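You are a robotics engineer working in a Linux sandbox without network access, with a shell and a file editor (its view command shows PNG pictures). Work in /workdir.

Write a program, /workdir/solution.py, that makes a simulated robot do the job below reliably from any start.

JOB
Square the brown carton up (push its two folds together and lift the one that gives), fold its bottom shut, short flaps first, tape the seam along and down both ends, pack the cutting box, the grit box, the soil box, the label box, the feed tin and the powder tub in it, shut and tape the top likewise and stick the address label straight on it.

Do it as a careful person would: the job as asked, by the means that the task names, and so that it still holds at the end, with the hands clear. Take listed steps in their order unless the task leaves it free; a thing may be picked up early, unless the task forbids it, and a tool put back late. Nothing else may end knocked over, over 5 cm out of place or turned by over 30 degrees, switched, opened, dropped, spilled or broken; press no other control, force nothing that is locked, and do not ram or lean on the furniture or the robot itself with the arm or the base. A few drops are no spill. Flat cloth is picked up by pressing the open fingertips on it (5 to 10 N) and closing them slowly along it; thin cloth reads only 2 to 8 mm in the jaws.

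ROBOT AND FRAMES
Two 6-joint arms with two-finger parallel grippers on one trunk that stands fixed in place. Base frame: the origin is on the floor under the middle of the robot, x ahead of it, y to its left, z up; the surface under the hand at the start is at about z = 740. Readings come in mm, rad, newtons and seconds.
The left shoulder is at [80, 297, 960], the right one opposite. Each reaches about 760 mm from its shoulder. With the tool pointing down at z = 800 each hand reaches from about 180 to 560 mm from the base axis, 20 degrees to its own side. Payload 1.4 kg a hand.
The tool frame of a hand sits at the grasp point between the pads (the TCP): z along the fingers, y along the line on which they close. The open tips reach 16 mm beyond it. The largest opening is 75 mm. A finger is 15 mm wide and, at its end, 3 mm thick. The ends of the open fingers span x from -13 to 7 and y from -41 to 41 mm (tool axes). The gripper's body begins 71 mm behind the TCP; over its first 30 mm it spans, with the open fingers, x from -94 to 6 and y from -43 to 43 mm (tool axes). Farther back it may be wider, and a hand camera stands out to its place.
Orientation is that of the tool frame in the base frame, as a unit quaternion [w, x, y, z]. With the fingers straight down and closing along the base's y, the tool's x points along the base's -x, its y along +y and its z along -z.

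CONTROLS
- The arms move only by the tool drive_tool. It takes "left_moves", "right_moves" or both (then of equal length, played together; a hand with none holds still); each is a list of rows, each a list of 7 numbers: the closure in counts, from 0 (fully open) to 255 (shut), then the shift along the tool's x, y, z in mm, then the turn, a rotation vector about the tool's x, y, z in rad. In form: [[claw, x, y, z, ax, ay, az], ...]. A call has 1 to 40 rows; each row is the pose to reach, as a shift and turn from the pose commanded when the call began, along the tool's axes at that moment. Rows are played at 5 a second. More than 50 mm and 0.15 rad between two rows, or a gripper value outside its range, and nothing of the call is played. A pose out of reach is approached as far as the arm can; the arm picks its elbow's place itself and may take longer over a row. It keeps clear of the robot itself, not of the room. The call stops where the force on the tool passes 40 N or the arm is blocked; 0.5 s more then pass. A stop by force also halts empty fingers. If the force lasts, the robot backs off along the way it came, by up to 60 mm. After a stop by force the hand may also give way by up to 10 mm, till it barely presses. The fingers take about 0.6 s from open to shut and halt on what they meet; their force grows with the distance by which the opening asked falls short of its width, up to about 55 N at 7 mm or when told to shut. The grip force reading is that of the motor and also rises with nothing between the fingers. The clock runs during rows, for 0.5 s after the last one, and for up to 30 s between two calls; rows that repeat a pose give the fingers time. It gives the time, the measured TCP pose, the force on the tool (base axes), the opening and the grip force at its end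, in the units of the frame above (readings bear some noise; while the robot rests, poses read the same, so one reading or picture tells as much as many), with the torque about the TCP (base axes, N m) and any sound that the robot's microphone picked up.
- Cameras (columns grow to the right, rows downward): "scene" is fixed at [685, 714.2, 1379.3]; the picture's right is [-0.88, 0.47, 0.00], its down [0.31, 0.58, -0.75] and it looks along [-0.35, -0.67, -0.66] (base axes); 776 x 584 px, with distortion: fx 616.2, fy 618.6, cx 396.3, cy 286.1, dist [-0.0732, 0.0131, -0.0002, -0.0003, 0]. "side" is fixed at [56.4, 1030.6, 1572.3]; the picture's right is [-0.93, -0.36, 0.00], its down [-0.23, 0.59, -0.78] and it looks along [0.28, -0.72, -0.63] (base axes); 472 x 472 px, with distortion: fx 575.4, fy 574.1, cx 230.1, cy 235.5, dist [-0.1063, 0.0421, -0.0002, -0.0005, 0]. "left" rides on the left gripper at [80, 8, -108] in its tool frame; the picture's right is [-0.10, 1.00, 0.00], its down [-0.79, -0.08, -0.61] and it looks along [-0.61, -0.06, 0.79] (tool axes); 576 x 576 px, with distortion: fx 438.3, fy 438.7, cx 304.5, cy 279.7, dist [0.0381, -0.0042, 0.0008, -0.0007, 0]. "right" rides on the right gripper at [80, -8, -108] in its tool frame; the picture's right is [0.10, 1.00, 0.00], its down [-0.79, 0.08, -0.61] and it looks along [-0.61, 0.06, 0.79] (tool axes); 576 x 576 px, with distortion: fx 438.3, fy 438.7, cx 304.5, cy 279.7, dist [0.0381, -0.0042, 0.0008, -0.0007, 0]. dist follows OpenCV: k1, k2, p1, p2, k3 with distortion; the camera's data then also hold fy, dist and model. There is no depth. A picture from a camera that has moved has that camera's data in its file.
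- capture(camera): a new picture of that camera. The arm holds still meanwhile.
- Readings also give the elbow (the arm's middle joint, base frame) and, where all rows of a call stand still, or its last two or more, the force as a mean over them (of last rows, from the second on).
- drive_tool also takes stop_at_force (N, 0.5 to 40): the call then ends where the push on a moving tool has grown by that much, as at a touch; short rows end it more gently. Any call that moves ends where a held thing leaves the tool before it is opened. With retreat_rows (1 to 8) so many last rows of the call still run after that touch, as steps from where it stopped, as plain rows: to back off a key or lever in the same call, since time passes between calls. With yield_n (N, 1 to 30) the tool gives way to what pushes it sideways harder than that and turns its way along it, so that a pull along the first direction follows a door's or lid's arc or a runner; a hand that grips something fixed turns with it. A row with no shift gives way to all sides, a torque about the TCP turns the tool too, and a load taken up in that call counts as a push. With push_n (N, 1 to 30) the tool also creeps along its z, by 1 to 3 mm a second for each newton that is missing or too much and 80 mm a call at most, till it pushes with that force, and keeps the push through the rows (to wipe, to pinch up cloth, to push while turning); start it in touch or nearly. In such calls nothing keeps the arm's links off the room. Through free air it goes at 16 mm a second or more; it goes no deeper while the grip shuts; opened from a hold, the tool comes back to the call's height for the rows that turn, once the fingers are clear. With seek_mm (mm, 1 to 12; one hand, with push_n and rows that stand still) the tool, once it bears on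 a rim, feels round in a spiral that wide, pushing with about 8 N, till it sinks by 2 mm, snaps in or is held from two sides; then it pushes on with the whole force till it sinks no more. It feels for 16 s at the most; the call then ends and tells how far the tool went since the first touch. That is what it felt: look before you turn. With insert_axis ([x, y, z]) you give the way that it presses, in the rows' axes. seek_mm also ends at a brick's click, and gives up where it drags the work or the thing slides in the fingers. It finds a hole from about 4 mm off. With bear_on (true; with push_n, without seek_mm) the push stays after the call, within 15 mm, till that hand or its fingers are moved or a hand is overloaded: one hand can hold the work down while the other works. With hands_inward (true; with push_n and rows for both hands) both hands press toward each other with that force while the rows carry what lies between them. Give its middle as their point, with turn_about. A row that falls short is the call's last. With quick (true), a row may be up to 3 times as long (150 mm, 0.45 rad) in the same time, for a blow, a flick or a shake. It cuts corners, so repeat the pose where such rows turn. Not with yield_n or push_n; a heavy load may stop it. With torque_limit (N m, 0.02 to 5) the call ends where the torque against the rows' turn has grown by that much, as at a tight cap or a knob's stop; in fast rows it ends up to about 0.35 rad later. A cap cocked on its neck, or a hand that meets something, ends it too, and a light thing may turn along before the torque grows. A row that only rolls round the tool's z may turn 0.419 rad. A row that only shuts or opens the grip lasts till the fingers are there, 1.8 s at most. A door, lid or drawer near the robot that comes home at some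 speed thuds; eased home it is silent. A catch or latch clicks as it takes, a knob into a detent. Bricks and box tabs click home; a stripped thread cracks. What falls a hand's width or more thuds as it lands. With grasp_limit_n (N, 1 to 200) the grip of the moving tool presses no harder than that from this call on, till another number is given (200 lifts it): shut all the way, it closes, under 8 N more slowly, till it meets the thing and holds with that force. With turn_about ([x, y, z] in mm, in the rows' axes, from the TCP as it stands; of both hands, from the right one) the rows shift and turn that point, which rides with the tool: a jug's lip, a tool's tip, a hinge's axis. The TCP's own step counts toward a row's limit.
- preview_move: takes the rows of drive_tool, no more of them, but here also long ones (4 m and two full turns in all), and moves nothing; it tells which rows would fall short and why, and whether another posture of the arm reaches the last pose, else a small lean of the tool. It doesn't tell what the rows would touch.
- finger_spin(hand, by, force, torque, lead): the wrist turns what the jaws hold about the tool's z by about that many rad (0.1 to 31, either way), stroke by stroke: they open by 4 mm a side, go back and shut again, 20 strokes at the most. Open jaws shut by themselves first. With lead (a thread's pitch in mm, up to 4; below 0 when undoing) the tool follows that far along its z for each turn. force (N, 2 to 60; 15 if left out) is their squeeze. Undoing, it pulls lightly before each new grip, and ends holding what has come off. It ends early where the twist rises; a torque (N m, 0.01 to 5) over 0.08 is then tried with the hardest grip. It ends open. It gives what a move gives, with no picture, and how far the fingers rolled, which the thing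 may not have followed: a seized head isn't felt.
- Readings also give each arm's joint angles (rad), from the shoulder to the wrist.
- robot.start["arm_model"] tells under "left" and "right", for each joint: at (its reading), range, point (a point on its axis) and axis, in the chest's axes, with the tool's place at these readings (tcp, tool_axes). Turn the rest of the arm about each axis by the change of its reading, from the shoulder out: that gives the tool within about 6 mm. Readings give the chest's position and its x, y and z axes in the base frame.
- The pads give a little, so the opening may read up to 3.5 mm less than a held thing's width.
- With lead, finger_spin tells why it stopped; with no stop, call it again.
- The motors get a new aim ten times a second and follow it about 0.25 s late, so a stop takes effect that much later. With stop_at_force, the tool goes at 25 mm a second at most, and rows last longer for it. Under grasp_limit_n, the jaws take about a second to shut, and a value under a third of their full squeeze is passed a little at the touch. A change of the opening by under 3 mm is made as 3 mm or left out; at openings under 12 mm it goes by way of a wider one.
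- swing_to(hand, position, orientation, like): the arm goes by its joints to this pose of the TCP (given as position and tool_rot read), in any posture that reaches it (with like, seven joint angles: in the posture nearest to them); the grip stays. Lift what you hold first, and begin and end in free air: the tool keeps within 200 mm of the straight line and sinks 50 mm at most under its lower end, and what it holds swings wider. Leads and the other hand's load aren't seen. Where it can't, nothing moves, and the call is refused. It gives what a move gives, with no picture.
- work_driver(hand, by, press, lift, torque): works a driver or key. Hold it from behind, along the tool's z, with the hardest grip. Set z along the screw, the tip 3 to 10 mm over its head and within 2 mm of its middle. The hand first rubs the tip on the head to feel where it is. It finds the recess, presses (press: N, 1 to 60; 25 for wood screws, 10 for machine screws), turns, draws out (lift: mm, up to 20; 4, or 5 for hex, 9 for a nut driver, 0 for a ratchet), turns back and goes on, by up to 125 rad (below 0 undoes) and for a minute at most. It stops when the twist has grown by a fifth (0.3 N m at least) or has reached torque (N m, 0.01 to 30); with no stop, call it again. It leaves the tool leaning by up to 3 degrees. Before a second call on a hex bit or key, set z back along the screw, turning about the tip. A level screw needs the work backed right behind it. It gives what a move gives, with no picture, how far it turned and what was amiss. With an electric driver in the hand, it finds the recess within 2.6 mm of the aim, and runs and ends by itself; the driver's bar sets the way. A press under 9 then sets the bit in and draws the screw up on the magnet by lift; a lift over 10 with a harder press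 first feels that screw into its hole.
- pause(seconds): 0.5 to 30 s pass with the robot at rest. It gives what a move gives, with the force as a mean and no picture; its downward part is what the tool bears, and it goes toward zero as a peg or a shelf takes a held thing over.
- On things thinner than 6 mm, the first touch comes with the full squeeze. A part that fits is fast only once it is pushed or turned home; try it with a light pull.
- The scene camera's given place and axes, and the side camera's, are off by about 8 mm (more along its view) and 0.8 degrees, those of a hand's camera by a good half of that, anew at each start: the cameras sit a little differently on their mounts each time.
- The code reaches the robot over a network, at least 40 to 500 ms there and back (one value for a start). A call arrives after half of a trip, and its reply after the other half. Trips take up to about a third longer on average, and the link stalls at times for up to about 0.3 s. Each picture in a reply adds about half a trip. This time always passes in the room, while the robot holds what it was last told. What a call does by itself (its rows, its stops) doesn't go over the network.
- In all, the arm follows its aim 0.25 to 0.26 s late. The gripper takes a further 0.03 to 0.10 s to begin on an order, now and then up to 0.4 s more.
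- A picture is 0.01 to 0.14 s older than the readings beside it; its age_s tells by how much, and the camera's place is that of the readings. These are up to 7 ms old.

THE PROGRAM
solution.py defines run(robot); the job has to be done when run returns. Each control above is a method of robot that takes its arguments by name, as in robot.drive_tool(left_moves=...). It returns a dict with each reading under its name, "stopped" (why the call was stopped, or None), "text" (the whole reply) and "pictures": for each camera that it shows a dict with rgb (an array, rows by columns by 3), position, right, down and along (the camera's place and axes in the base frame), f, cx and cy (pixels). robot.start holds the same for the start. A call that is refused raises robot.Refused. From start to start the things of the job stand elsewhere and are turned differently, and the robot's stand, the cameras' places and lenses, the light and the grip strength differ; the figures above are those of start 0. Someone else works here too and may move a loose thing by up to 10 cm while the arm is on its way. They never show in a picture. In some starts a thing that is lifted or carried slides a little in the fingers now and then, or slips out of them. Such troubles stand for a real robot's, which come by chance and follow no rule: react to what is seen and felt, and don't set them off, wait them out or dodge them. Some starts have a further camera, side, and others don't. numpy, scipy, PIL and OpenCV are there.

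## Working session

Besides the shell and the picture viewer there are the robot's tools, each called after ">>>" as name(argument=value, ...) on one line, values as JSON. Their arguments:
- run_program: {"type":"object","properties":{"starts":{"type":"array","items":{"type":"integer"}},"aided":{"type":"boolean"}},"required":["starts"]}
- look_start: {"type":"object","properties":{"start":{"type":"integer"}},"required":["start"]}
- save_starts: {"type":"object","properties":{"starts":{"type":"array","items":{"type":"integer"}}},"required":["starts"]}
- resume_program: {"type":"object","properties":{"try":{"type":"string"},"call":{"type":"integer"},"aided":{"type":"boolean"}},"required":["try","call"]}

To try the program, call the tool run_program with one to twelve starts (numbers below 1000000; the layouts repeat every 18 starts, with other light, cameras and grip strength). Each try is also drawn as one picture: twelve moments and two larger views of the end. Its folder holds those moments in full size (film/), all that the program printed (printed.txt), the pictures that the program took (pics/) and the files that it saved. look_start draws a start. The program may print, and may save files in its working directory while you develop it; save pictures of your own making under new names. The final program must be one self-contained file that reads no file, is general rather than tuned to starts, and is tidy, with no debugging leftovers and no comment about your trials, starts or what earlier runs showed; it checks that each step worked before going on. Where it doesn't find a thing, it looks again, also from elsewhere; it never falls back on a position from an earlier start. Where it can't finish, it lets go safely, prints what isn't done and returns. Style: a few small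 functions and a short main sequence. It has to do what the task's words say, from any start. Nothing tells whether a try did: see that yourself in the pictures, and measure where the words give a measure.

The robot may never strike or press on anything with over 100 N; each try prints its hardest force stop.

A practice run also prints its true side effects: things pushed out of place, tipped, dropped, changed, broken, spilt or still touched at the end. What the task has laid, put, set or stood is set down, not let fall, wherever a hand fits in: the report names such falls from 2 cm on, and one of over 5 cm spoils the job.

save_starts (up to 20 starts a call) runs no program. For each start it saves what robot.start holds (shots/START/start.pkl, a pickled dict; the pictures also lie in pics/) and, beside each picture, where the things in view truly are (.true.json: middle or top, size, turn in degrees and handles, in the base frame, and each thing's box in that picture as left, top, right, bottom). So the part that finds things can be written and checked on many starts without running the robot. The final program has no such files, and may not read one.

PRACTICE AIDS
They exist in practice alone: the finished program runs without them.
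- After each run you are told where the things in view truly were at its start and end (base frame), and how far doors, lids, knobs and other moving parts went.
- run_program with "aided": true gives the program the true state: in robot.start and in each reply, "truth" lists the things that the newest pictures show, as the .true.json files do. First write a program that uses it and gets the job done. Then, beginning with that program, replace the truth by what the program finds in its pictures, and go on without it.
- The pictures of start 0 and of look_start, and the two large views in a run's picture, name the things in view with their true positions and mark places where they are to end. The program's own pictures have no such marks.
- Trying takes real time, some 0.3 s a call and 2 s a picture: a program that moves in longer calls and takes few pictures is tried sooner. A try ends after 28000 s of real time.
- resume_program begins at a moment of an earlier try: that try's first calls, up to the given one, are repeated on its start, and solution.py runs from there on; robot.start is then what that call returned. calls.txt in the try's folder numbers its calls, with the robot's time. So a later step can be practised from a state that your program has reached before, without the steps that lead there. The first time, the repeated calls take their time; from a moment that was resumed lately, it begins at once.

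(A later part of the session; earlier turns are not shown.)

View /workdir/pics/a.png

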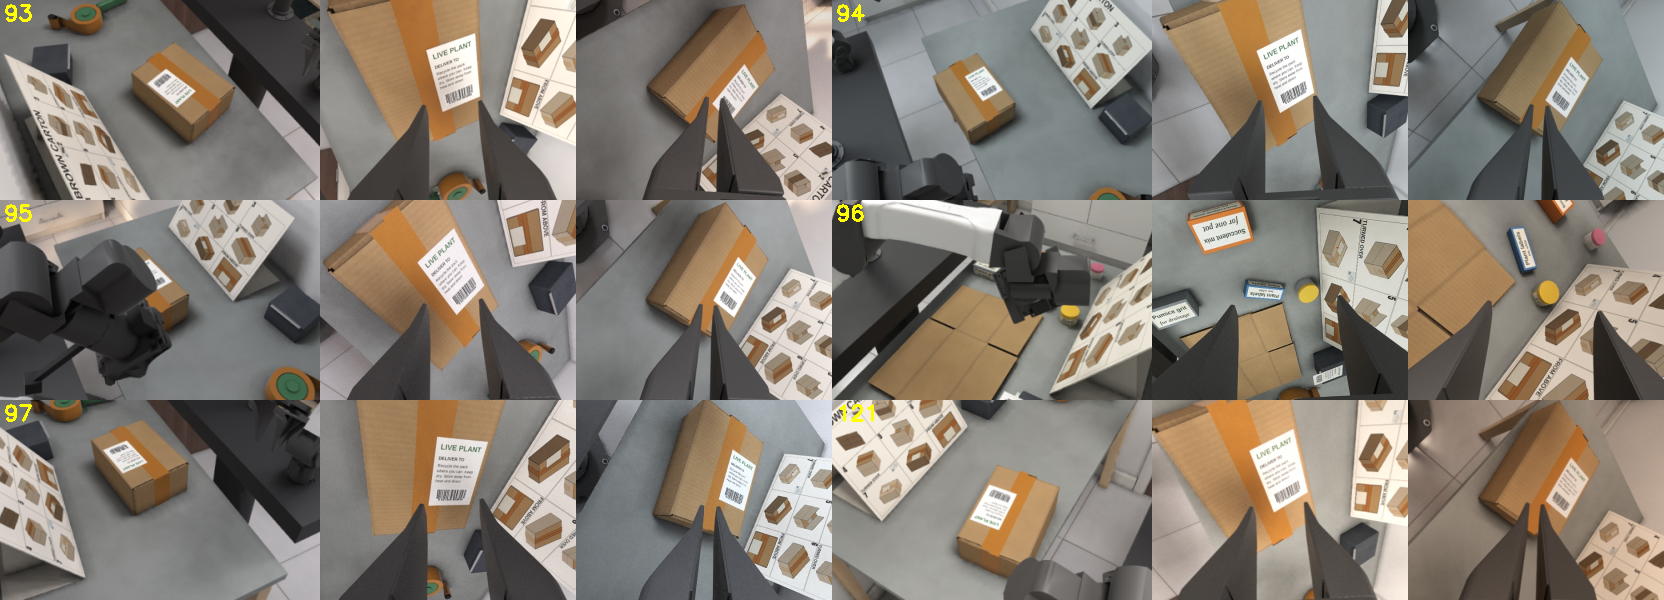

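```bash
cd /workdir; ls /tmp/logs177; cat src/e_see.py
```

```text
log_29750.txt
log_29760.txt
log_29768.txt
log_29772.txt
log_29780.txt
log_29788.txt


# ---------------------------------------------------------------- finding things by the outlines of their colours

# Hue, and the range of saturation over which a pixel comes to count as this colour.
TINTS = {'card': (-55, .06, .3), 'tape': (-54, .42, .56), 'gun': (-146, .1, .4), 'soil box': (-46, .25, .65), 'feed tin': (-79, .2, .7),
         'powder tub': (19, .1, .4), 'label box': (139, .1, .35), 'cutting box': (-124, .1, .45)}


@functools.lru_cache(32)
def shades(shot):
    """Each pixel's hue, saturation and brightness, freed of the camera's colour cast, and whether it is hidden."""
    logs = np.log(cv2.GaussianBlur(shot.rgb, (0, 0), .7).astype(np.float32) + 8)
    tint = logs[..., ::2] - logs[..., 1:2]
    for radius in (.3, .2):
        some = tint[::4, ::4].reshape(-1, 2)
        tint -= np.median(some[norm(some) <= max(radius, np.percentile(norm(some), 5))], axis=0)
    return (*np.float16([heading(tint), norm(tint), logs.mean(2) - 5]), shot.clear() == 0)


@functools.lru_cache(56)
def colour_map(shot, colour):
    """How much each pixel is of a colour, from 0 to 1; for white and grey, its brightness."""
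    hue, chroma, light = np.float32(shades(shot)[:3])
    if colour in TINTS:
        middle, low, high = TINTS[colour]
        return np.clip((chroma - low) / (high - low), 0, 1) * np.clip(2 - np.abs(hue - middle) / 11, 0, 1)
    return (light - chroma) / .6 if colour == 'white' else np.where(chroma < .25, light / .6, np.nan)


def outline(colour, T, size, count=3):
    """Points round a rectangle or, for one size, a disc in the xy plane of T, and their outward directions."""
    if len(size) == 1:
        outs = times(turn(Z, np.arange(0, 360, 90 / count)), X)
        points = outs * size[0] / 2
    else:
        outs = np.repeat([X, Y, -X, -Y], count, 0)
        points = (outs + np.tile(np.linspace(-.8, .8, count), 4)[:, None] * np.cross(Z, outs)) * (*size, 0) / 2
    back = ori(T).swapaxes(-1, -2)
    return colour, points @ back + pos(T)[..., None, :], outs @ back


def contrast(shots, outlines, gap):
    """For each of a batch of models the sum of the colour steps across its outlines, and how many were in view."""
    total = seen = 0
    for colour, points, outs, *only in outlines:
        pairs = np.stack([points - gap * outs, points + gap * outs]).astype(np.float32)
        for shot in only or shots:
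            sharp = colour_map(shot, colour)
            soft = cv2.GaussianBlur(sharp, (0, 0), np.clip(.35 * gap * shot.K[0, 0] / norm(points[0, 0] - pos(shot.T)), .5, 8))
            soft[shades(shot)[3]] = np.nan
            pixels = shot.project(pairs).reshape(2 * len(points), -1, 2)
            inner, outer = cv2.remap(soft, pixels, None, cv2.INTER_LINEAR, borderValue=np.nan).reshape(pairs.shape[:-1])
            total, seen = total + np.nansum(np.clip(inner - outer, -1, 1), 1), seen + np.isfinite(inner - outer).sum(1)
    return total, seen


def fit(shots, model, guess, spread, step, gaps=(12, 7, 4, 2.5, 1.6), doubt=np.inf):
    """The numbers within `spread` of a guess for which a model's outlines fit best, and the mean colour step there.

    `step` is the change of each number that moves the outlines by about 1 mm.
    """
    random, guess, spread, step = np.random.default_rng(0), A(guess, float), A(spread, float), A(step, float)
    count = int(np.clip(np.prod(1 + 1.6 * spread / (gaps[0] * step)), 300, 15000))
    tries = np.vstack([guess, guess + spread * random.uniform(-1, 1, (count, len(guess)))])
    for gap in np.repeat(gaps, 2):
        total, seen = np.hstack([contrast(shots, model(some), gap) for some in np.array_split(tries, len(tries) // 3000 + 1)])
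        score = total - ((tries - guess) / doubt) ** 2 @ np.ones(len(guess))
        order, leaders = np.argsort(-score), []
        while len(order) and len(leaders) < gap:
            kin = norm((tries[order] - tries[order[0]]) / step) < 2.5 * gap
            leaders.append(tries[order[kin][:4]].mean(0))
            order = order[~kin]
        best = score.argmax()
        tries = np.repeat(leaders, 400 // len(leaders), 0)
        tries = np.vstack([leaders, tries + .45 * gap * step * (spread > 0) * random.normal(size=tries.shape)])
    return tries[0], total[best] / (seen[best] + 10)


def flat_pose(numbers, height):
    """Level frames from rows of x, y and heading."""
    return pose(numbers[..., :3] * (1, 1, 0) + height * Z, turn(Z, numbers[..., 2]))


GUN, FEEDER = 'tape gun', 'label feeder'
SIZES = {'powder tub': (43, 43, 40), 'label box': (90, 34, 24), 'feed tin': (51, 51, 38), 'soil box': (90, 54, 40),
         'cutting box': (105, 44, 40), 'grit box': (85, 52, 38), GUN: (307, 125, 58), FEEDER: (142, 120, 75)}
LABEL, LABEL_AT = A([114., 76]), pose((-14, 0, 37.5))


def thing(name, T):
    return Record(name=name, shifts=0, slips=0, **vars(box(T, SIZES[name])))


def roll_outlines(T, count=3):
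    face = T @ pose((37.5, 7.5, 22))
    return [outline('gun', face, (73,), count), outline('card', face, (106,), count)]


def thing_outlines(name, T):
    length, width, height = SIZES[name]
    top = moved(T, height / 2 * Z)
    if name == FEEDER:
        return [outline('white', T @ LABEL_AT, LABEL, 4)]
    if name == GUN:
        return roll_outlines(T) + [outline('gun', T @ pose((-88.5, -17.5, up)), (126, 22), 5) for up in (-13, 13)]
    if length == width:
        return [outline(name, moved(top, -down * Z), (length,)) for down in (0, 10)]
    if name not in TINTS:
        return [outline('grey', top, (length - 8, .78 * width))]
    return [outline('white', top, (length - 8, .78 * width))] + [outline(name, moved(top, -down * Z), (length, width)) for down in (0, height)]


def fit_thing(shots, name, guess, spread, strict=1.):
    """The thing as it is seen on the table, given how far its x, y and heading may be from a guess; None if it is not seen."""
    length, width, height = SIZES[name]
    numbers, quality = fit(shots, lambda n: thing_outlines(name, flat_pose(n, TABLE + height / 2)),
                           guess, A(spread) * (1, 1, length > width), (1, 1, 140 / length))
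    note('thing', name, numbers, quality, shots)  # DEV
    return thing(name, flat_pose(numbers, TABLE + height / 2)) if quality / strict > {GUN: .1, FEEDER: .2}.get(name, .16) else None


def refit(shots, item, shift=115, strict=1.):
    guess = (*pos(item.T)[:2], heading(item.T[:3, 0]))
    return fit_thing(shots, item.name, guess, (shift, shift, {GUN: 180, FEEDER: 45}.get(item.name, 90)), strict)


def carton_edges(carton):
    """Points on the edges of the carton's panels, and their outward directions."""
    parts = [outline('card', b.T @ pose(R=axes(X, Y)), 2 * b.half[1:], 4)[1:] for b in carton.panels()]
    return [np.concatenate(part, -2) for part in zip(*parts)]


def border(shot, carton):
    """Which of the carton's edge points lie on its border in a picture, and the directions straight across the border there."""
    points, outs = carton_edges(carton)
    normals, covered = np.repeat([b.T[:3, 0] for b in carton.panels()], 16, 0), np.zeros(shot.rgb.shape[:2], np.uint8)
    across = unit(np.cross(np.cross(normals, outs), points - pos(shot.T)))
    across *= np.sign((across * outs).sum(1, keepdims=True))
    for b in carton.panels():
        corners = shot.project(apply(b.T, A(list(itertools.product((-1, 1), repeat=3))) * b.half))
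        cv2.fillConvexPoly(covered, cv2.convexHull(np.int32(corners.clip(-5000, 5000))), 1)
    free = ndimage.map_coordinates(covered, shot.project(points + 5 * across).T[::-1], order=0) == 0
    return free, across[free], np.abs((across * normals).sum(1, keepdims=True))[free] * across[free] * CARD / 2


def resting(carton):
    """The carton raised or lowered on to the table."""
    lowest = np.min([b.T[..., 2, 3] - np.abs(b.T[..., 2, :3]) @ b.half for b in carton.panels()], axis=0)
    return carton.but(T=moved(carton.T, (TABLE - lowest)[..., None] * Z))


def fit_carton(shots, cartons, shift=110, swing=30, corner=5, flaps=0, tilt=0):
    """The carton as it is seen, given the states it may be in and how far its place, heading, corner and flaps may differ; or None.

    With a tilt, one of its long sides may be up on something; it is still given as level.
    """
    def attempt(carton):
        def varied(n):
            T = pose(n[..., :3] * (1, 1, 0), turn(Z, n[..., 2]) @ ori(carton.T) @ turn(X, n[..., 3]))
            return resting(Carton(T, np.maximum(2, n[..., 4]), n[..., 5:]))

        def model(n):
            points = carton_edges(varied(n))[0]
            return [('card', points[:, free] + skin, across, shot) for shot, (free, across, skin) in zip(shots, borders)]
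        upper = (np.arange(8) < 4) == (carton.T[2, 2] > 0)
        numbers, shape = np.r_[pos(carton.T)[:2], 0, 0, carton.corner, carton.flaps], np.r_[tilt, corner * (carton.corner > 2), flaps * upper]
        for spread, gaps in ((np.r_[shift, shift, swing, tilt, 0 * shape[1:]], (18, 10)), (np.r_[5 + corner, 5 + corner, 4, shape], (9, 6)),
                             (np.r_[4, 4, 2, shape / 3], (5, 3.5)), (np.r_[2, 2, 1, shape / 6], (3, 2))):
            borders = [border(shot, varied(numbers)) for shot in shots]
            numbers = fit(shots, model, numbers, spread, np.r_[1, 1, .45, .5, .5, [.8] * 8], gaps, np.r_[[np.inf] * 4, shape[1:] + 1])[0]
        total, seen = contrast(shots, model(numbers[None]), 4)
        return varied(numbers * (np.arange(13) != 3)), total[0] / (seen[0] + 10)
    found, quality = max(map(attempt, cartons), key=lambda result: result[1])
    note('carton', found, cartons[0], quality, shots)  # DEV
    return found if quality > .42 else None


def find_board(points):
    """The sloping board, from the features that lie above the other things."""
    high = points[(points[:, 2] > TABLE + 50) & (points[:, 0] > 450)]
    back = high[:, 0] - (high[:, 2] - 873) * np.tan(np.radians(28))
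    on = np.abs(back - np.median(back)) < 20
    if on.sum() < 10:
        raise Failed('the board is not seen')
    slope, at = np.polyfit(high[on, 1], back[on], 1)
    low, top = high[on, 1].min(), high[on, 1].max()
    face = pose((at + slope * (low + top) / 2, (low + top) / 2, 873), turn(Z, -np.degrees(slope)) @ turn(Y, 28.))
    return box(face @ pose(30 * X), (60, max(430, 840 - (top - low)), 304))


class Scene:
    """Where the things are, as last seen."""

    def __init__(self, board):
        self.fixtures, self.things, self.packed, self.carton = [board], {}, [], None
        self.shots = []         # the newest pictures
        self.spot = None        # where the carton is to stand
        self.home = None        # where the tape gun belongs
        self.handy = None       # where it lies ready for taping

    def room(self, *but):
        return self.fixtures + [item for name, item in self.things.items() if name not in but]

    def boxes(self, *but):
        return self.room(*but) + (self.carton.panels() if self.carton else [])

    def on_table(self, points):
        """How far points lie inside the part of the table that the things' first places show to be there."""
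        return np.minimum(points[..., 0] - self.near, self.left - points[..., 1])


def seek(rig, scene, what, target, finder, shots=(), arms=None, distance=480):
    """Looks at a place, and again from elsewhere, until the finder sees its thing in the pictures."""
    found, shots = shots and finder(shots), list(shots)
    scene.shots = shots
    for bearing in (45, -10, 80):
        if found:
            return found
        for arm in rig.arms if arms is None else arms:
            shots.append(look(rig, arm, target, distance, scene.boxes(), -bearing * arm.side))
        shots += [rig.shoot(name) for name in rig.fixed]
        found = finder(shots)
    if not found:
        raise Failed(f'the {what} is not seen')
    return found


def see_thing(rig, scene, name):
    item = scene.things[name]
    arm, other = rig.arms if item.T[1, 3] > -60 and not rig.left.force.any() else rig.arms[::-1]
    if not other.force.any():
        park(rig, other, scene.boxes())

    def finder(shots):
        return refit(shots, item) or len(shots) > 3 and refit(shots, item, 240, 1.4)
    item.T = seek(rig, scene, name, pos(item.T), finder, arms=[arm], distance=360).T
    return item


def see_carton(rig, scene, expected=None, arms=None, **doubts):
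    """Finds the carton anew; the first of the expected states is the likely one."""
    expected = expected or [scene.carton]
    scene.carton = expected[0]

    def finder(shots):
        for more in ({}, {'shift': 230, 'swing': 60}, {'shift': 110, 'tilt': 22}):
            found = fit_carton(shots, expected, **{**doubts, **more})
            if found:
                return found
    scene.carton = seek(rig, scene, 'carton', pos(scene.carton.T), finder, arms=arms)
    return scene.carton


def align_camera(shot, scene):
    """Corrects a fixed camera's place by the outlines of the things, where features have left it off."""
    free, across, skin = border(shot, scene.carton)
    outlines = [('card', carton_edges(scene.carton)[0][free] + skin, across)]
    outlines += [part for name, item in scene.things.items() for part in thing_outlines(name, item.T)]

    def model(n):
        back = shot.T @ inv(nudge(n)) @ inv(shot.T)
        return [(colour, apply(back[:, None], points), outs) for colour, points, outs in outlines]
    step = np.r_[3, 3, 4, A([1, 1, 3]) / 1200]
    change, quality = fit([shot], model, np.zeros(6), (0, 0, 0, .035, .035, .02), step, (12, 7))
    change, quality = fit([shot], model, change, 3 * step, step, (5, 3.5, 2.5, 2), 4 * step)
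    note('align', shot.name, change[:3], 1000 * change[3:], 100 * quality)  # DEV
    if quality > .15:
        shot.error += change
        shot.T = shot.place(shot.error)


def refine_board(shots, board):
    """The board as its outline is seen."""
    face = board.T @ pose(-30 * X) @ pose(R=axes(X, Y))

    def varied(n):
        return pose(pos(face) + n[..., :3] * (1, 1, 0), turn(Z, n[..., 2]) @ ori(face))
    numbers, quality = fit(shots, lambda n: [outline('white', varied(n), (420, 297), 8)], np.zeros(3), (20, 130, 6), (1, 1, .3), (14, 8, 5, 3))
    note('board', numbers, 100 * quality)  # DEV
    return box(varied(numbers) @ pose(R=axes(X, Y).T) @ pose(30 * X), (60, 436, 304)) if quality > .12 else board


def find_things(rig):
    """Calibrates the arms and cameras and finds everything on the table."""
    shots = survey(rig)
    scene = Scene(find_board(calibrate(rig, shots)))
    for arm in rig.arms:
        arm.aim = arm.T
    regions = {GUN: ((470, -420, 5), (170, 170, 35)), FEEDER: ((690, -260, 0), (180, 200, 40))}
    for name in SIZES:
        guess, spread = regions.get(name, ((480, 200, 0), (320, 300, 90)))
        scene.things[name] = seek(rig, scene, name, A([*guess[:2], TABLE]), lambda s: fit_thing(s, name, guess, spread), shots)
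    flat = lying(A([430, 90, TABLE + CARD]), -Y, 2.)
    scene.carton = seek(rig, scene, 'carton', pos(flat.T), lambda s: fit_carton(s, [flat], 190, 35), shots)
    for shot in shots:
        if shot.name in rig.fixed:
            align_camera(shot, scene)
    wall = min(scene.things[GUN].T[1, 3] - 265, -650)       # the table ends at a wall, no nearer than this
    scene.fixtures = [refine_board(shots, *scene.fixtures), box(pose((400, wall - 200, 1100)), (1600, 400, 1200))]
    points = np.vstack([apply(item.T, rim(item.half)) for item in scene.things.values()])
    scene.near, scene.left = min(points[:, 0].min(), scene.carton.T[0, 3] - 120), points[:, 1].max()
    return scene
```

```bash
cd /workdir; cat src/d_calib.py; ls runs/177_start96/ runs/177_start96/pics; cat runs/177_start96/printed.txt | head -40
```

```text
# ---------------------------------------------------------------- cameras, and what they tell about the arms' errors

def nudge(x):
    return pose(x[..., :3], rot(x[..., 3:6]))


class Shot:
    """A picture, freed of distortion, with the place of its camera."""

    def __init__(self, rig, name, picture):
        self.name, self.error = name, rig.errors[name]
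        self.K = A([[picture['f'], 0, picture['cx']], [0, picture.get('fy', picture['f']), picture['cy']], [0, 0, 1]])
        maps = cv2.initUndistortRectifyMap(self.K, A(picture.get('dist', [0] * 5), float), None, self.K, picture['rgb'].shape[1::-1], cv2.CV_32F)
        self.rgb = cv2.remap(picture['rgb'], *maps, cv2.INTER_CUBIC, borderMode=cv2.BORDER_REPLICATE)
        self.seat = pose(picture['position'], np.column_stack([picture[k] for k in ('right', 'down', 'along')]))
        if name in HANDS:
            arm = getattr(rig, name)
            self.q, self.seat, self.opening = arm.bent, inv(arm.read) @ self.seat, arm.opening
            arm.seat = self.seat
        self.T = self.place(self.error)
        self.bulk = np.vstack([np.c_[ball_centres(arm.hand, arm.bent + arm.error[:6], hull(arm.hand, 0)), hull(arm.hand, 0)[:, 4]]
                               for arm in rig.arms if arm.hand != name])

    def place(self, error):
        if self.name not in HANDS:
            return self.seat @ nudge(error)
        return moved(links(self.name, self.q + error[..., :6])[-1], error[..., 6:9]) @ nudge(error[..., 9:]) @ self.seat

    def rays(self, pixels):
        return np.c_[pixels, np.ones(len(pixels))] @ inv(self.K).T

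    def project(self, points):
        """Pixels of points; those behind the camera come out far beyond the picture."""
        M = (self.K @ inv(self.T)[:3]).astype(points.dtype)
        local = (points.reshape(-1, 3) @ M[:, :3].T + M[:, 3]).reshape(points.shape)
        return local[..., :2] / np.maximum(local[..., 2:], 1)

    def clear(self):
        """Where the picture is not covered by an arm or by the camera's own hand."""
        mask, depths = np.full(self.rgb.shape[:2], 255, np.uint8), apply(inv(self.T), self.bulk[:, :3])[:, 2]
        for ball, depth in zip(self.bulk[depths > 60], depths[depths > 60]):
            cv2.circle(mask, np.int32(self.project(ball[:3])).tolist(), max(0, int(self.K[0, 0] * (ball[3] + 4) / depth) - 8), 0, -1)
        if self.name in HANDS:
            mask[450:] = 0
            for side in (-1, 1):
                finger = A([(x, side * (self.opening / 2 + y), z) for z, back, thick in FINGER for x in (back, 6) for y in (0, thick)])
                cv2.fillConvexPoly(mask, cv2.convexHull(self.project(apply(self.T @ inv(self.seat), finger)).astype(np.int32)), 0)
        return ndimage.minimum_filter(mask, 25)


def find_features(shots):
    sift = cv2.SIFT_create(1500, contrastThreshold=.02)
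    for s in shots:
        points, looks = sift.detectAndCompute(cv2.cvtColor(s.rgb, cv2.COLOR_RGB2GRAY), s.clear())
        s.spots, s.looks = s.rays(A([p.pt for p in points]) - .25), np.sqrt(looks / looks.sum(1, keepdims=True))


def cross_rays(origins, ways, groups):
    """For each group of rays the point nearest to them all."""
    across = EYE - unit(ways)[:, :, None] * unit(ways)[:, None]
    left, right = np.zeros((groups.max() + 1, 3, 3)), np.zeros((groups.max() + 1, 3))
    np.add.at(left, groups, across)
    np.add.at(right, groups, times(across, origins))
    return times(inv(left + 1e-7 * EYE), right)


def look_alikes(s, t):
    gaps = np.sqrt(np.maximum(2 - 2 * s.looks @ t.looks.T, 0))
    best, two = gaps.argmin(1), np.partition(gaps, 1, axis=1)
    mine = np.flatnonzero((gaps.argmin(0)[best] == np.arange(len(best))) & (two[:, 0] < np.minimum(.8 * two[:, 1], .5)))
    return mine, best[mine]


def tracks(shots, matches, tolerance):
    """Features seen in three or more shots, as arrays of shot, feature and ray."""
    firsts, pairs = np.cumsum([0] + [len(s.spots) for s in shots]), []
    for (i, j), (a, b) in matches.items():
        if len(a) < 8:
            continue
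        s, t = shots[i], shots[j]
        ways = np.vstack([s.spots[a] @ ori(s.T).T, t.spots[b] @ ori(t.T).T])
        origins, groups = np.repeat([pos(s.T), pos(t.T)], len(a), 0), np.tile(np.arange(len(a)), 2)
        points = cross_rays(origins, ways, groups)
        good = (angle(points[groups] - origins, ways).reshape(2, -1).max(0) < tolerance)
        good &= (points[:, 2] > 600) & (points[:, 0] > 150) & (np.abs(points).max(1) < 1300)
        a, b = a[good], b[good]
        if tolerance > 1:
            agreed = cv2.findEssentialMat(s.spots[a, :2], t.spots[b, :2], EYE, cv2.RANSAC, .999, .002)[1] if len(a) > 14 else None
            if agreed is None or agreed.sum() < 15:
                continue
            a, b = a[agreed[:, 0] > 0], b[agreed[:, 0] > 0]
        pairs.append(np.c_[firsts[i] + a, firsts[j] + b])
    if not pairs:
        raise Failed('the cameras find nothing to go by')
    pairs = np.vstack(pairs)
    graph = sparse.coo_matrix((np.ones(len(pairs)), pairs.T), shape=(firsts[-1],) * 2)
    group, shot = sparse.csgraph.connected_components(graph, directed=False)[1], np.repeat(np.arange(len(shots)), np.diff(firsts))
    sizes = np.bincount(group)
    good = ((sizes >= 3) & (np.bincount(np.unique(np.c_[group, shot], axis=0)[:, 0]) == sizes))[group]
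    return shot[good], np.unique(group[good], return_inverse=True)[1], np.vstack([s.spots for s in shots])[good]


ARM_DOUBT = np.r_[np.radians([1.5, 1.5, 1.5, 3, 3, 3]), [7] * 3, [3.5] * 3, [.007] * 3]
DOUBT = np.r_[ARM_DOUBT, ARM_DOUBT, np.tile([10] * 3 + [.014] * 3, 2)]
SLOTS = {'left': slice(0, 15), 'right': slice(15, 30), 'scene': slice(30, 36), 'side': slice(36, 42)}


LEVELS = TABLE + A([0, 12, 24, 38, 40, 75])     # the table, the flat carton, the boxes' tops, the label
LEVEL_DOUBT = A([1.5, 3, 1.2, 1.2, 1.2, 1.5])


def levels_of(points):
    """For each feature the known level surface that it lies on, and how sure that is."""
    tilts = A(list(itertools.product(np.arange(-.036, .037, .004), np.arange(-.018, .019, .003), np.arange(-18, 19))))
    heights = np.c_[points[:, :2] - (450, 100), np.ones(len(points))]
    near = np.exp(-((np.arange(700, 860)[:, None] + .5 - LEVELS) / (LEVEL_DOUBT + .8)) ** 2 / 2) / (LEVEL_DOUBT + .8)
    crowd = spatial.KDTree(points).query_ball_point(points, 30, return_length=True)
    level, fits, weights = near.argmax(1), near.max(1), crowd ** -.5

    def bins(tilt):
        return np.clip(points[:, 2] + heights @ tilt - 700, 0, 159).astype(int)
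    best = bins(tilts[(A([fits[bins(t)] @ weights for t in tilts]) * np.exp(-norm(tilts / (.09, .04, 45)) ** 2)).argmax()])
    return LEVELS[level[best]], (fits[best] > .15) / LEVEL_DOUBT[level[best]] ** 2 * weights


def adjust(shots, errors, seen, scales, level=False):
    """Bundle adjustment of the arms' and cameras' errors, with some slack for each shot."""
    shot, spot, rays = seen
    count, places = len(shots), A([s.T for s in shots])
    points = cross_rays(pos(places)[shot], times(ori(places)[shot], rays), spot)
    stiff = np.r_[DOUBT, np.concatenate([np.repeat([.8, .002] if s.name in HANDS else [.05, 1e-4], 3) for s in shots])] ** -2.
    chain = np.hstack([np.zeros((6 * count, 42)), np.eye(6 * count)])
    heights, sure = levels_of(points) if level else (0, 0)
    for scale in scales:
        slack = []
        for i, s in enumerate(shots):
            due, near = s.place(s.error), s.place(s.error + 1e-4 * np.eye(len(s.error)))
            chain[6 * i:6 * i + 6, SLOTS[s.name]] = np.c_[pos(near) - pos(due), rotvec(ori(near) @ ori(due).T)].T / 1e-4
            slack += [pos(places[i]) - pos(due), rotvec(ori(places[i]) @ ori(due).T)]
        back, arms = ori(places)[shot].swapaxes(1, 2), points[spot] - pos(places)[shot]
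        local = times(back, arms)
        depth = np.maximum(local[:, 2:], 20)
        miss = 440 * (rays - local / depth)[:, :2]
        by_point = 440 / depth[..., None] * (back[:, :2] - (local / depth)[:, :2, None] * back[:, 2:])
        by_shot = np.concatenate([-by_point, by_point @ skew(arms)], 2)
        weight = (1 / (1 + (miss ** 2).sum(1) / scale ** 2) / max(.7, scale / 3) ** 2)[:, None, None]
        shot_side, point_side = by_shot.swapaxes(1, 2) * weight, by_point.swapaxes(1, 2) * weight
        U, u, V, v = np.zeros((count, 6, 6)), np.zeros((count, 6)), np.zeros((len(points), 3, 3)), np.zeros(points.shape)
        for total, index, part in ((U, shot, shot_side @ by_shot), (u, shot, times(shot_side, miss)),
                                   (V, spot, point_side @ by_point), (v, spot, times(point_side, miss))):
            np.add.at(total, index, part)
        V[:, 2, 2] += sure
        v[:, 2] += sure * (heights - points[:, 2])
        V, W = inv(V + 1e-4 * EYE), np.zeros((count, len(points), 6, 3))
        W[shot, spot] = shot_side @ by_point
        WV, W = (M.swapaxes(1, 2).reshape(6 * count, -1) for M in (W @ V, W))
        step = np.linalg.solve(chain.T @ (sparse.block_diag(U).toarray() - WV @ W.T) @ chain + np.diag(stiff),
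                               chain.T @ (u.ravel() - WV @ v.ravel()) - stiff * np.concatenate([errors, *slack]))
        errors += step[:42]
        shifts = (chain @ step).reshape(-1, 6)
        points += times(V, v - (W.T @ shifts.ravel()).reshape(-1, 3))
        places = pose(pos(places) + shifts[:, :3], rot(shifts[:, 3:]) @ ori(places))
    for s, T in zip(shots, places):
        s.T = T
    sound = norm(miss) < 1
    return points[(np.bincount(spot[sound], minlength=len(points)) >= 3) & (V[:, 2, 2] < 2)]


def calibrate(rig, shots):
    find_features(shots)
    matches = {(i, j): look_alikes(shots[i], shots[j]) for i, j in itertools.combinations(range(len(shots)), 2)}
    adjust(shots, rig.error, tracks(shots, matches, 5), (30, 15, 8, 4, 2, 1, 1))
    seen = tracks(shots, matches, .2)
    adjust(shots, rig.error, seen, (4, 2, 1, .7))
    return adjust(shots, rig.error, seen, (4, 2, 1, .7, .7), level=True)


SURVEY = {'left': ((6, 23, 97, 75, -13, -91), (22, 34, 98, 74, -58, -88), (24, -2, 149, 24, -59, -93),
                   (-17, -24, 123, 72, 18, -103), (-56, 16, 105, 31, 1, -69), (-39, 48, 53, 75, 20, 36),
                   (-15, 16, 92, 70, -17, 80), (29, -18, 114, 69, -12, 79), (-23, -21, 156, -3, 28, 92),
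                   (-41, 6, 137, 14, 57, 106), (-63, -3, 133, 56, 57, 101), (-52, 31, 103, 64, 53, 66),
                   (-65, -6, 92, 72, 24, 49), (-36, -28, 108, 73, -6, -15), (-11, -16, 108, 66, -42, -76)),
          'right': ((52, -22, 134, 38, -3, 85), (0, -9, 147, 3, 34, 82), (-29, 14, 134, 39, 68, 83),
                    (-22, 26, 86, 73, 1, 79), (33, 14, 118, 65, -50, -74), (64, 3, 134, 14, -46, -72),
                    (59, 15, 122, -5, -25, -106), (47, 43, 78, 65, -62, -56), (41, 28, 68, 66, 15, -91),
                    (49, 41, 44, 75, -16, -51), (21, 32, 88, 60, 47, 36), (43, 27, 78, 64, -20, 86),
                    (6, -19, 109, 75, 32, 52), (28, -28, 110, 76, -6, -39), (56, -44, 120, 74, -34, -80))}


def rest_pose(arm):
    return links(arm.hand, np.radians([12 * arm.side, -35, 112, 70, 0, 0]))[-1]


def park(rig, arm, boxes):
    if norm(pos(arm.aim) - pos(rest_pose(arm))) > 1:
        rig.travel(arm, rest_pose(arm), boxes, speed=260)


def survey(rig):
    """Pictures of the table from all cameras, with the hands in many postures well above it."""
    unknown, shots = [box(pose((450, 0, 790)), (900, 1600, 140)), box(pose((780, 0, 900)), (400, 1600, 400))], []
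    park(rig, rig.left, unknown)
    for arm in (rig.right, rig.left):
        for q in np.radians(SURVEY[arm.hand]):
            rig.travel(arm, links(arm.hand, q)[-1], unknown, speed=260, rest=1)
            shots.append(rig.shoot(arm.hand))
        park(rig, arm, unknown)
    return shots + [rig.shoot(name) for name in rig.fixed]


def look(rig, arm, target, distance, boxes, bearing):
    """A picture of the target from a hand's camera, taken as nearly as may be along the bearing."""
    ways = A(list(itertools.product(range(-120, 121, 15), range(35, 86, 10), range(0, 360, 15))), float)
    ways = ways[np.abs(ways[:, 0] - bearing) <= 75]
    R = turn(Z, ways[:, 0]) @ turn(Y, ways[:, 1]) @ axes(X, -Y) @ turn(Z, ways[:, 2])
    poses = pose(target - distance * R[:, :, 2], R @ turn(X, -14.)) @ inv(arm.seat)
    cost = 3 * rig.strain(arm, poses, boxes, point=3 * BEYOND) + norm((ways[:, :2] - (bearing, 55)) / (25, 15)) ** 2
    rig.travel(arm, poses[(cost + apart(ori(poses), ori(arm.aim)) / 90).argmin()], boxes, speed=260, rest=1)
    return rig.shoot(arm.hand)
runs/177_start96/:
calls.txt
film
film.png
pics
printed.txt
solution.py

runs/177_start96/pics:
000_left.json
000_left.png
000_right.json
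000_right.png
000_scene.json
000_scene.png
000_side.json
000_side.png
006_right.json
006_right.png
008_right.json
008_right.png
011_right.json
011_right.png
013_right.json
013_right.png
016_right.json
016_right.png
018_right.json
018_right.png
020_right.json
020_right.png
023_right.json
023_right.png
025_right.json
025_right.png
028_right.json
028_right.png
030_right.json
030_right.png
033_right.json
033_right.png
035_right.json
035_right.png
038_right.json
038_right.png
040_right.json
040_right.png
044_left.json
044_left.png
047_left.json
047_left.png
049_left.json
049_left.png
052_left.json
052_left.png
054_left.json
054_left.png
057_left.json
057_left.png
059_left.json
059_left.png
062_left.json
062_left.png
064_left.json
064_left.png
067_left.json
067_left.png
069_left.json
069_left.png
071_left.json
071_left.png
074_left.json
074_left.png
076_left.json
076_left.png
079_left.json
079_left.png
081_scene.json
081_scene.png
084_left.json
084_left.png
086_right.json
086_right.png
087_scene.json
087_scene.png
090_left.json
090_left.png
092_right.json
092_right.png
093_scene.json
093_scene.png
096_left.json
096_left.png
098_right.json
098_right.png
099_scene.json
099_scene.png
```

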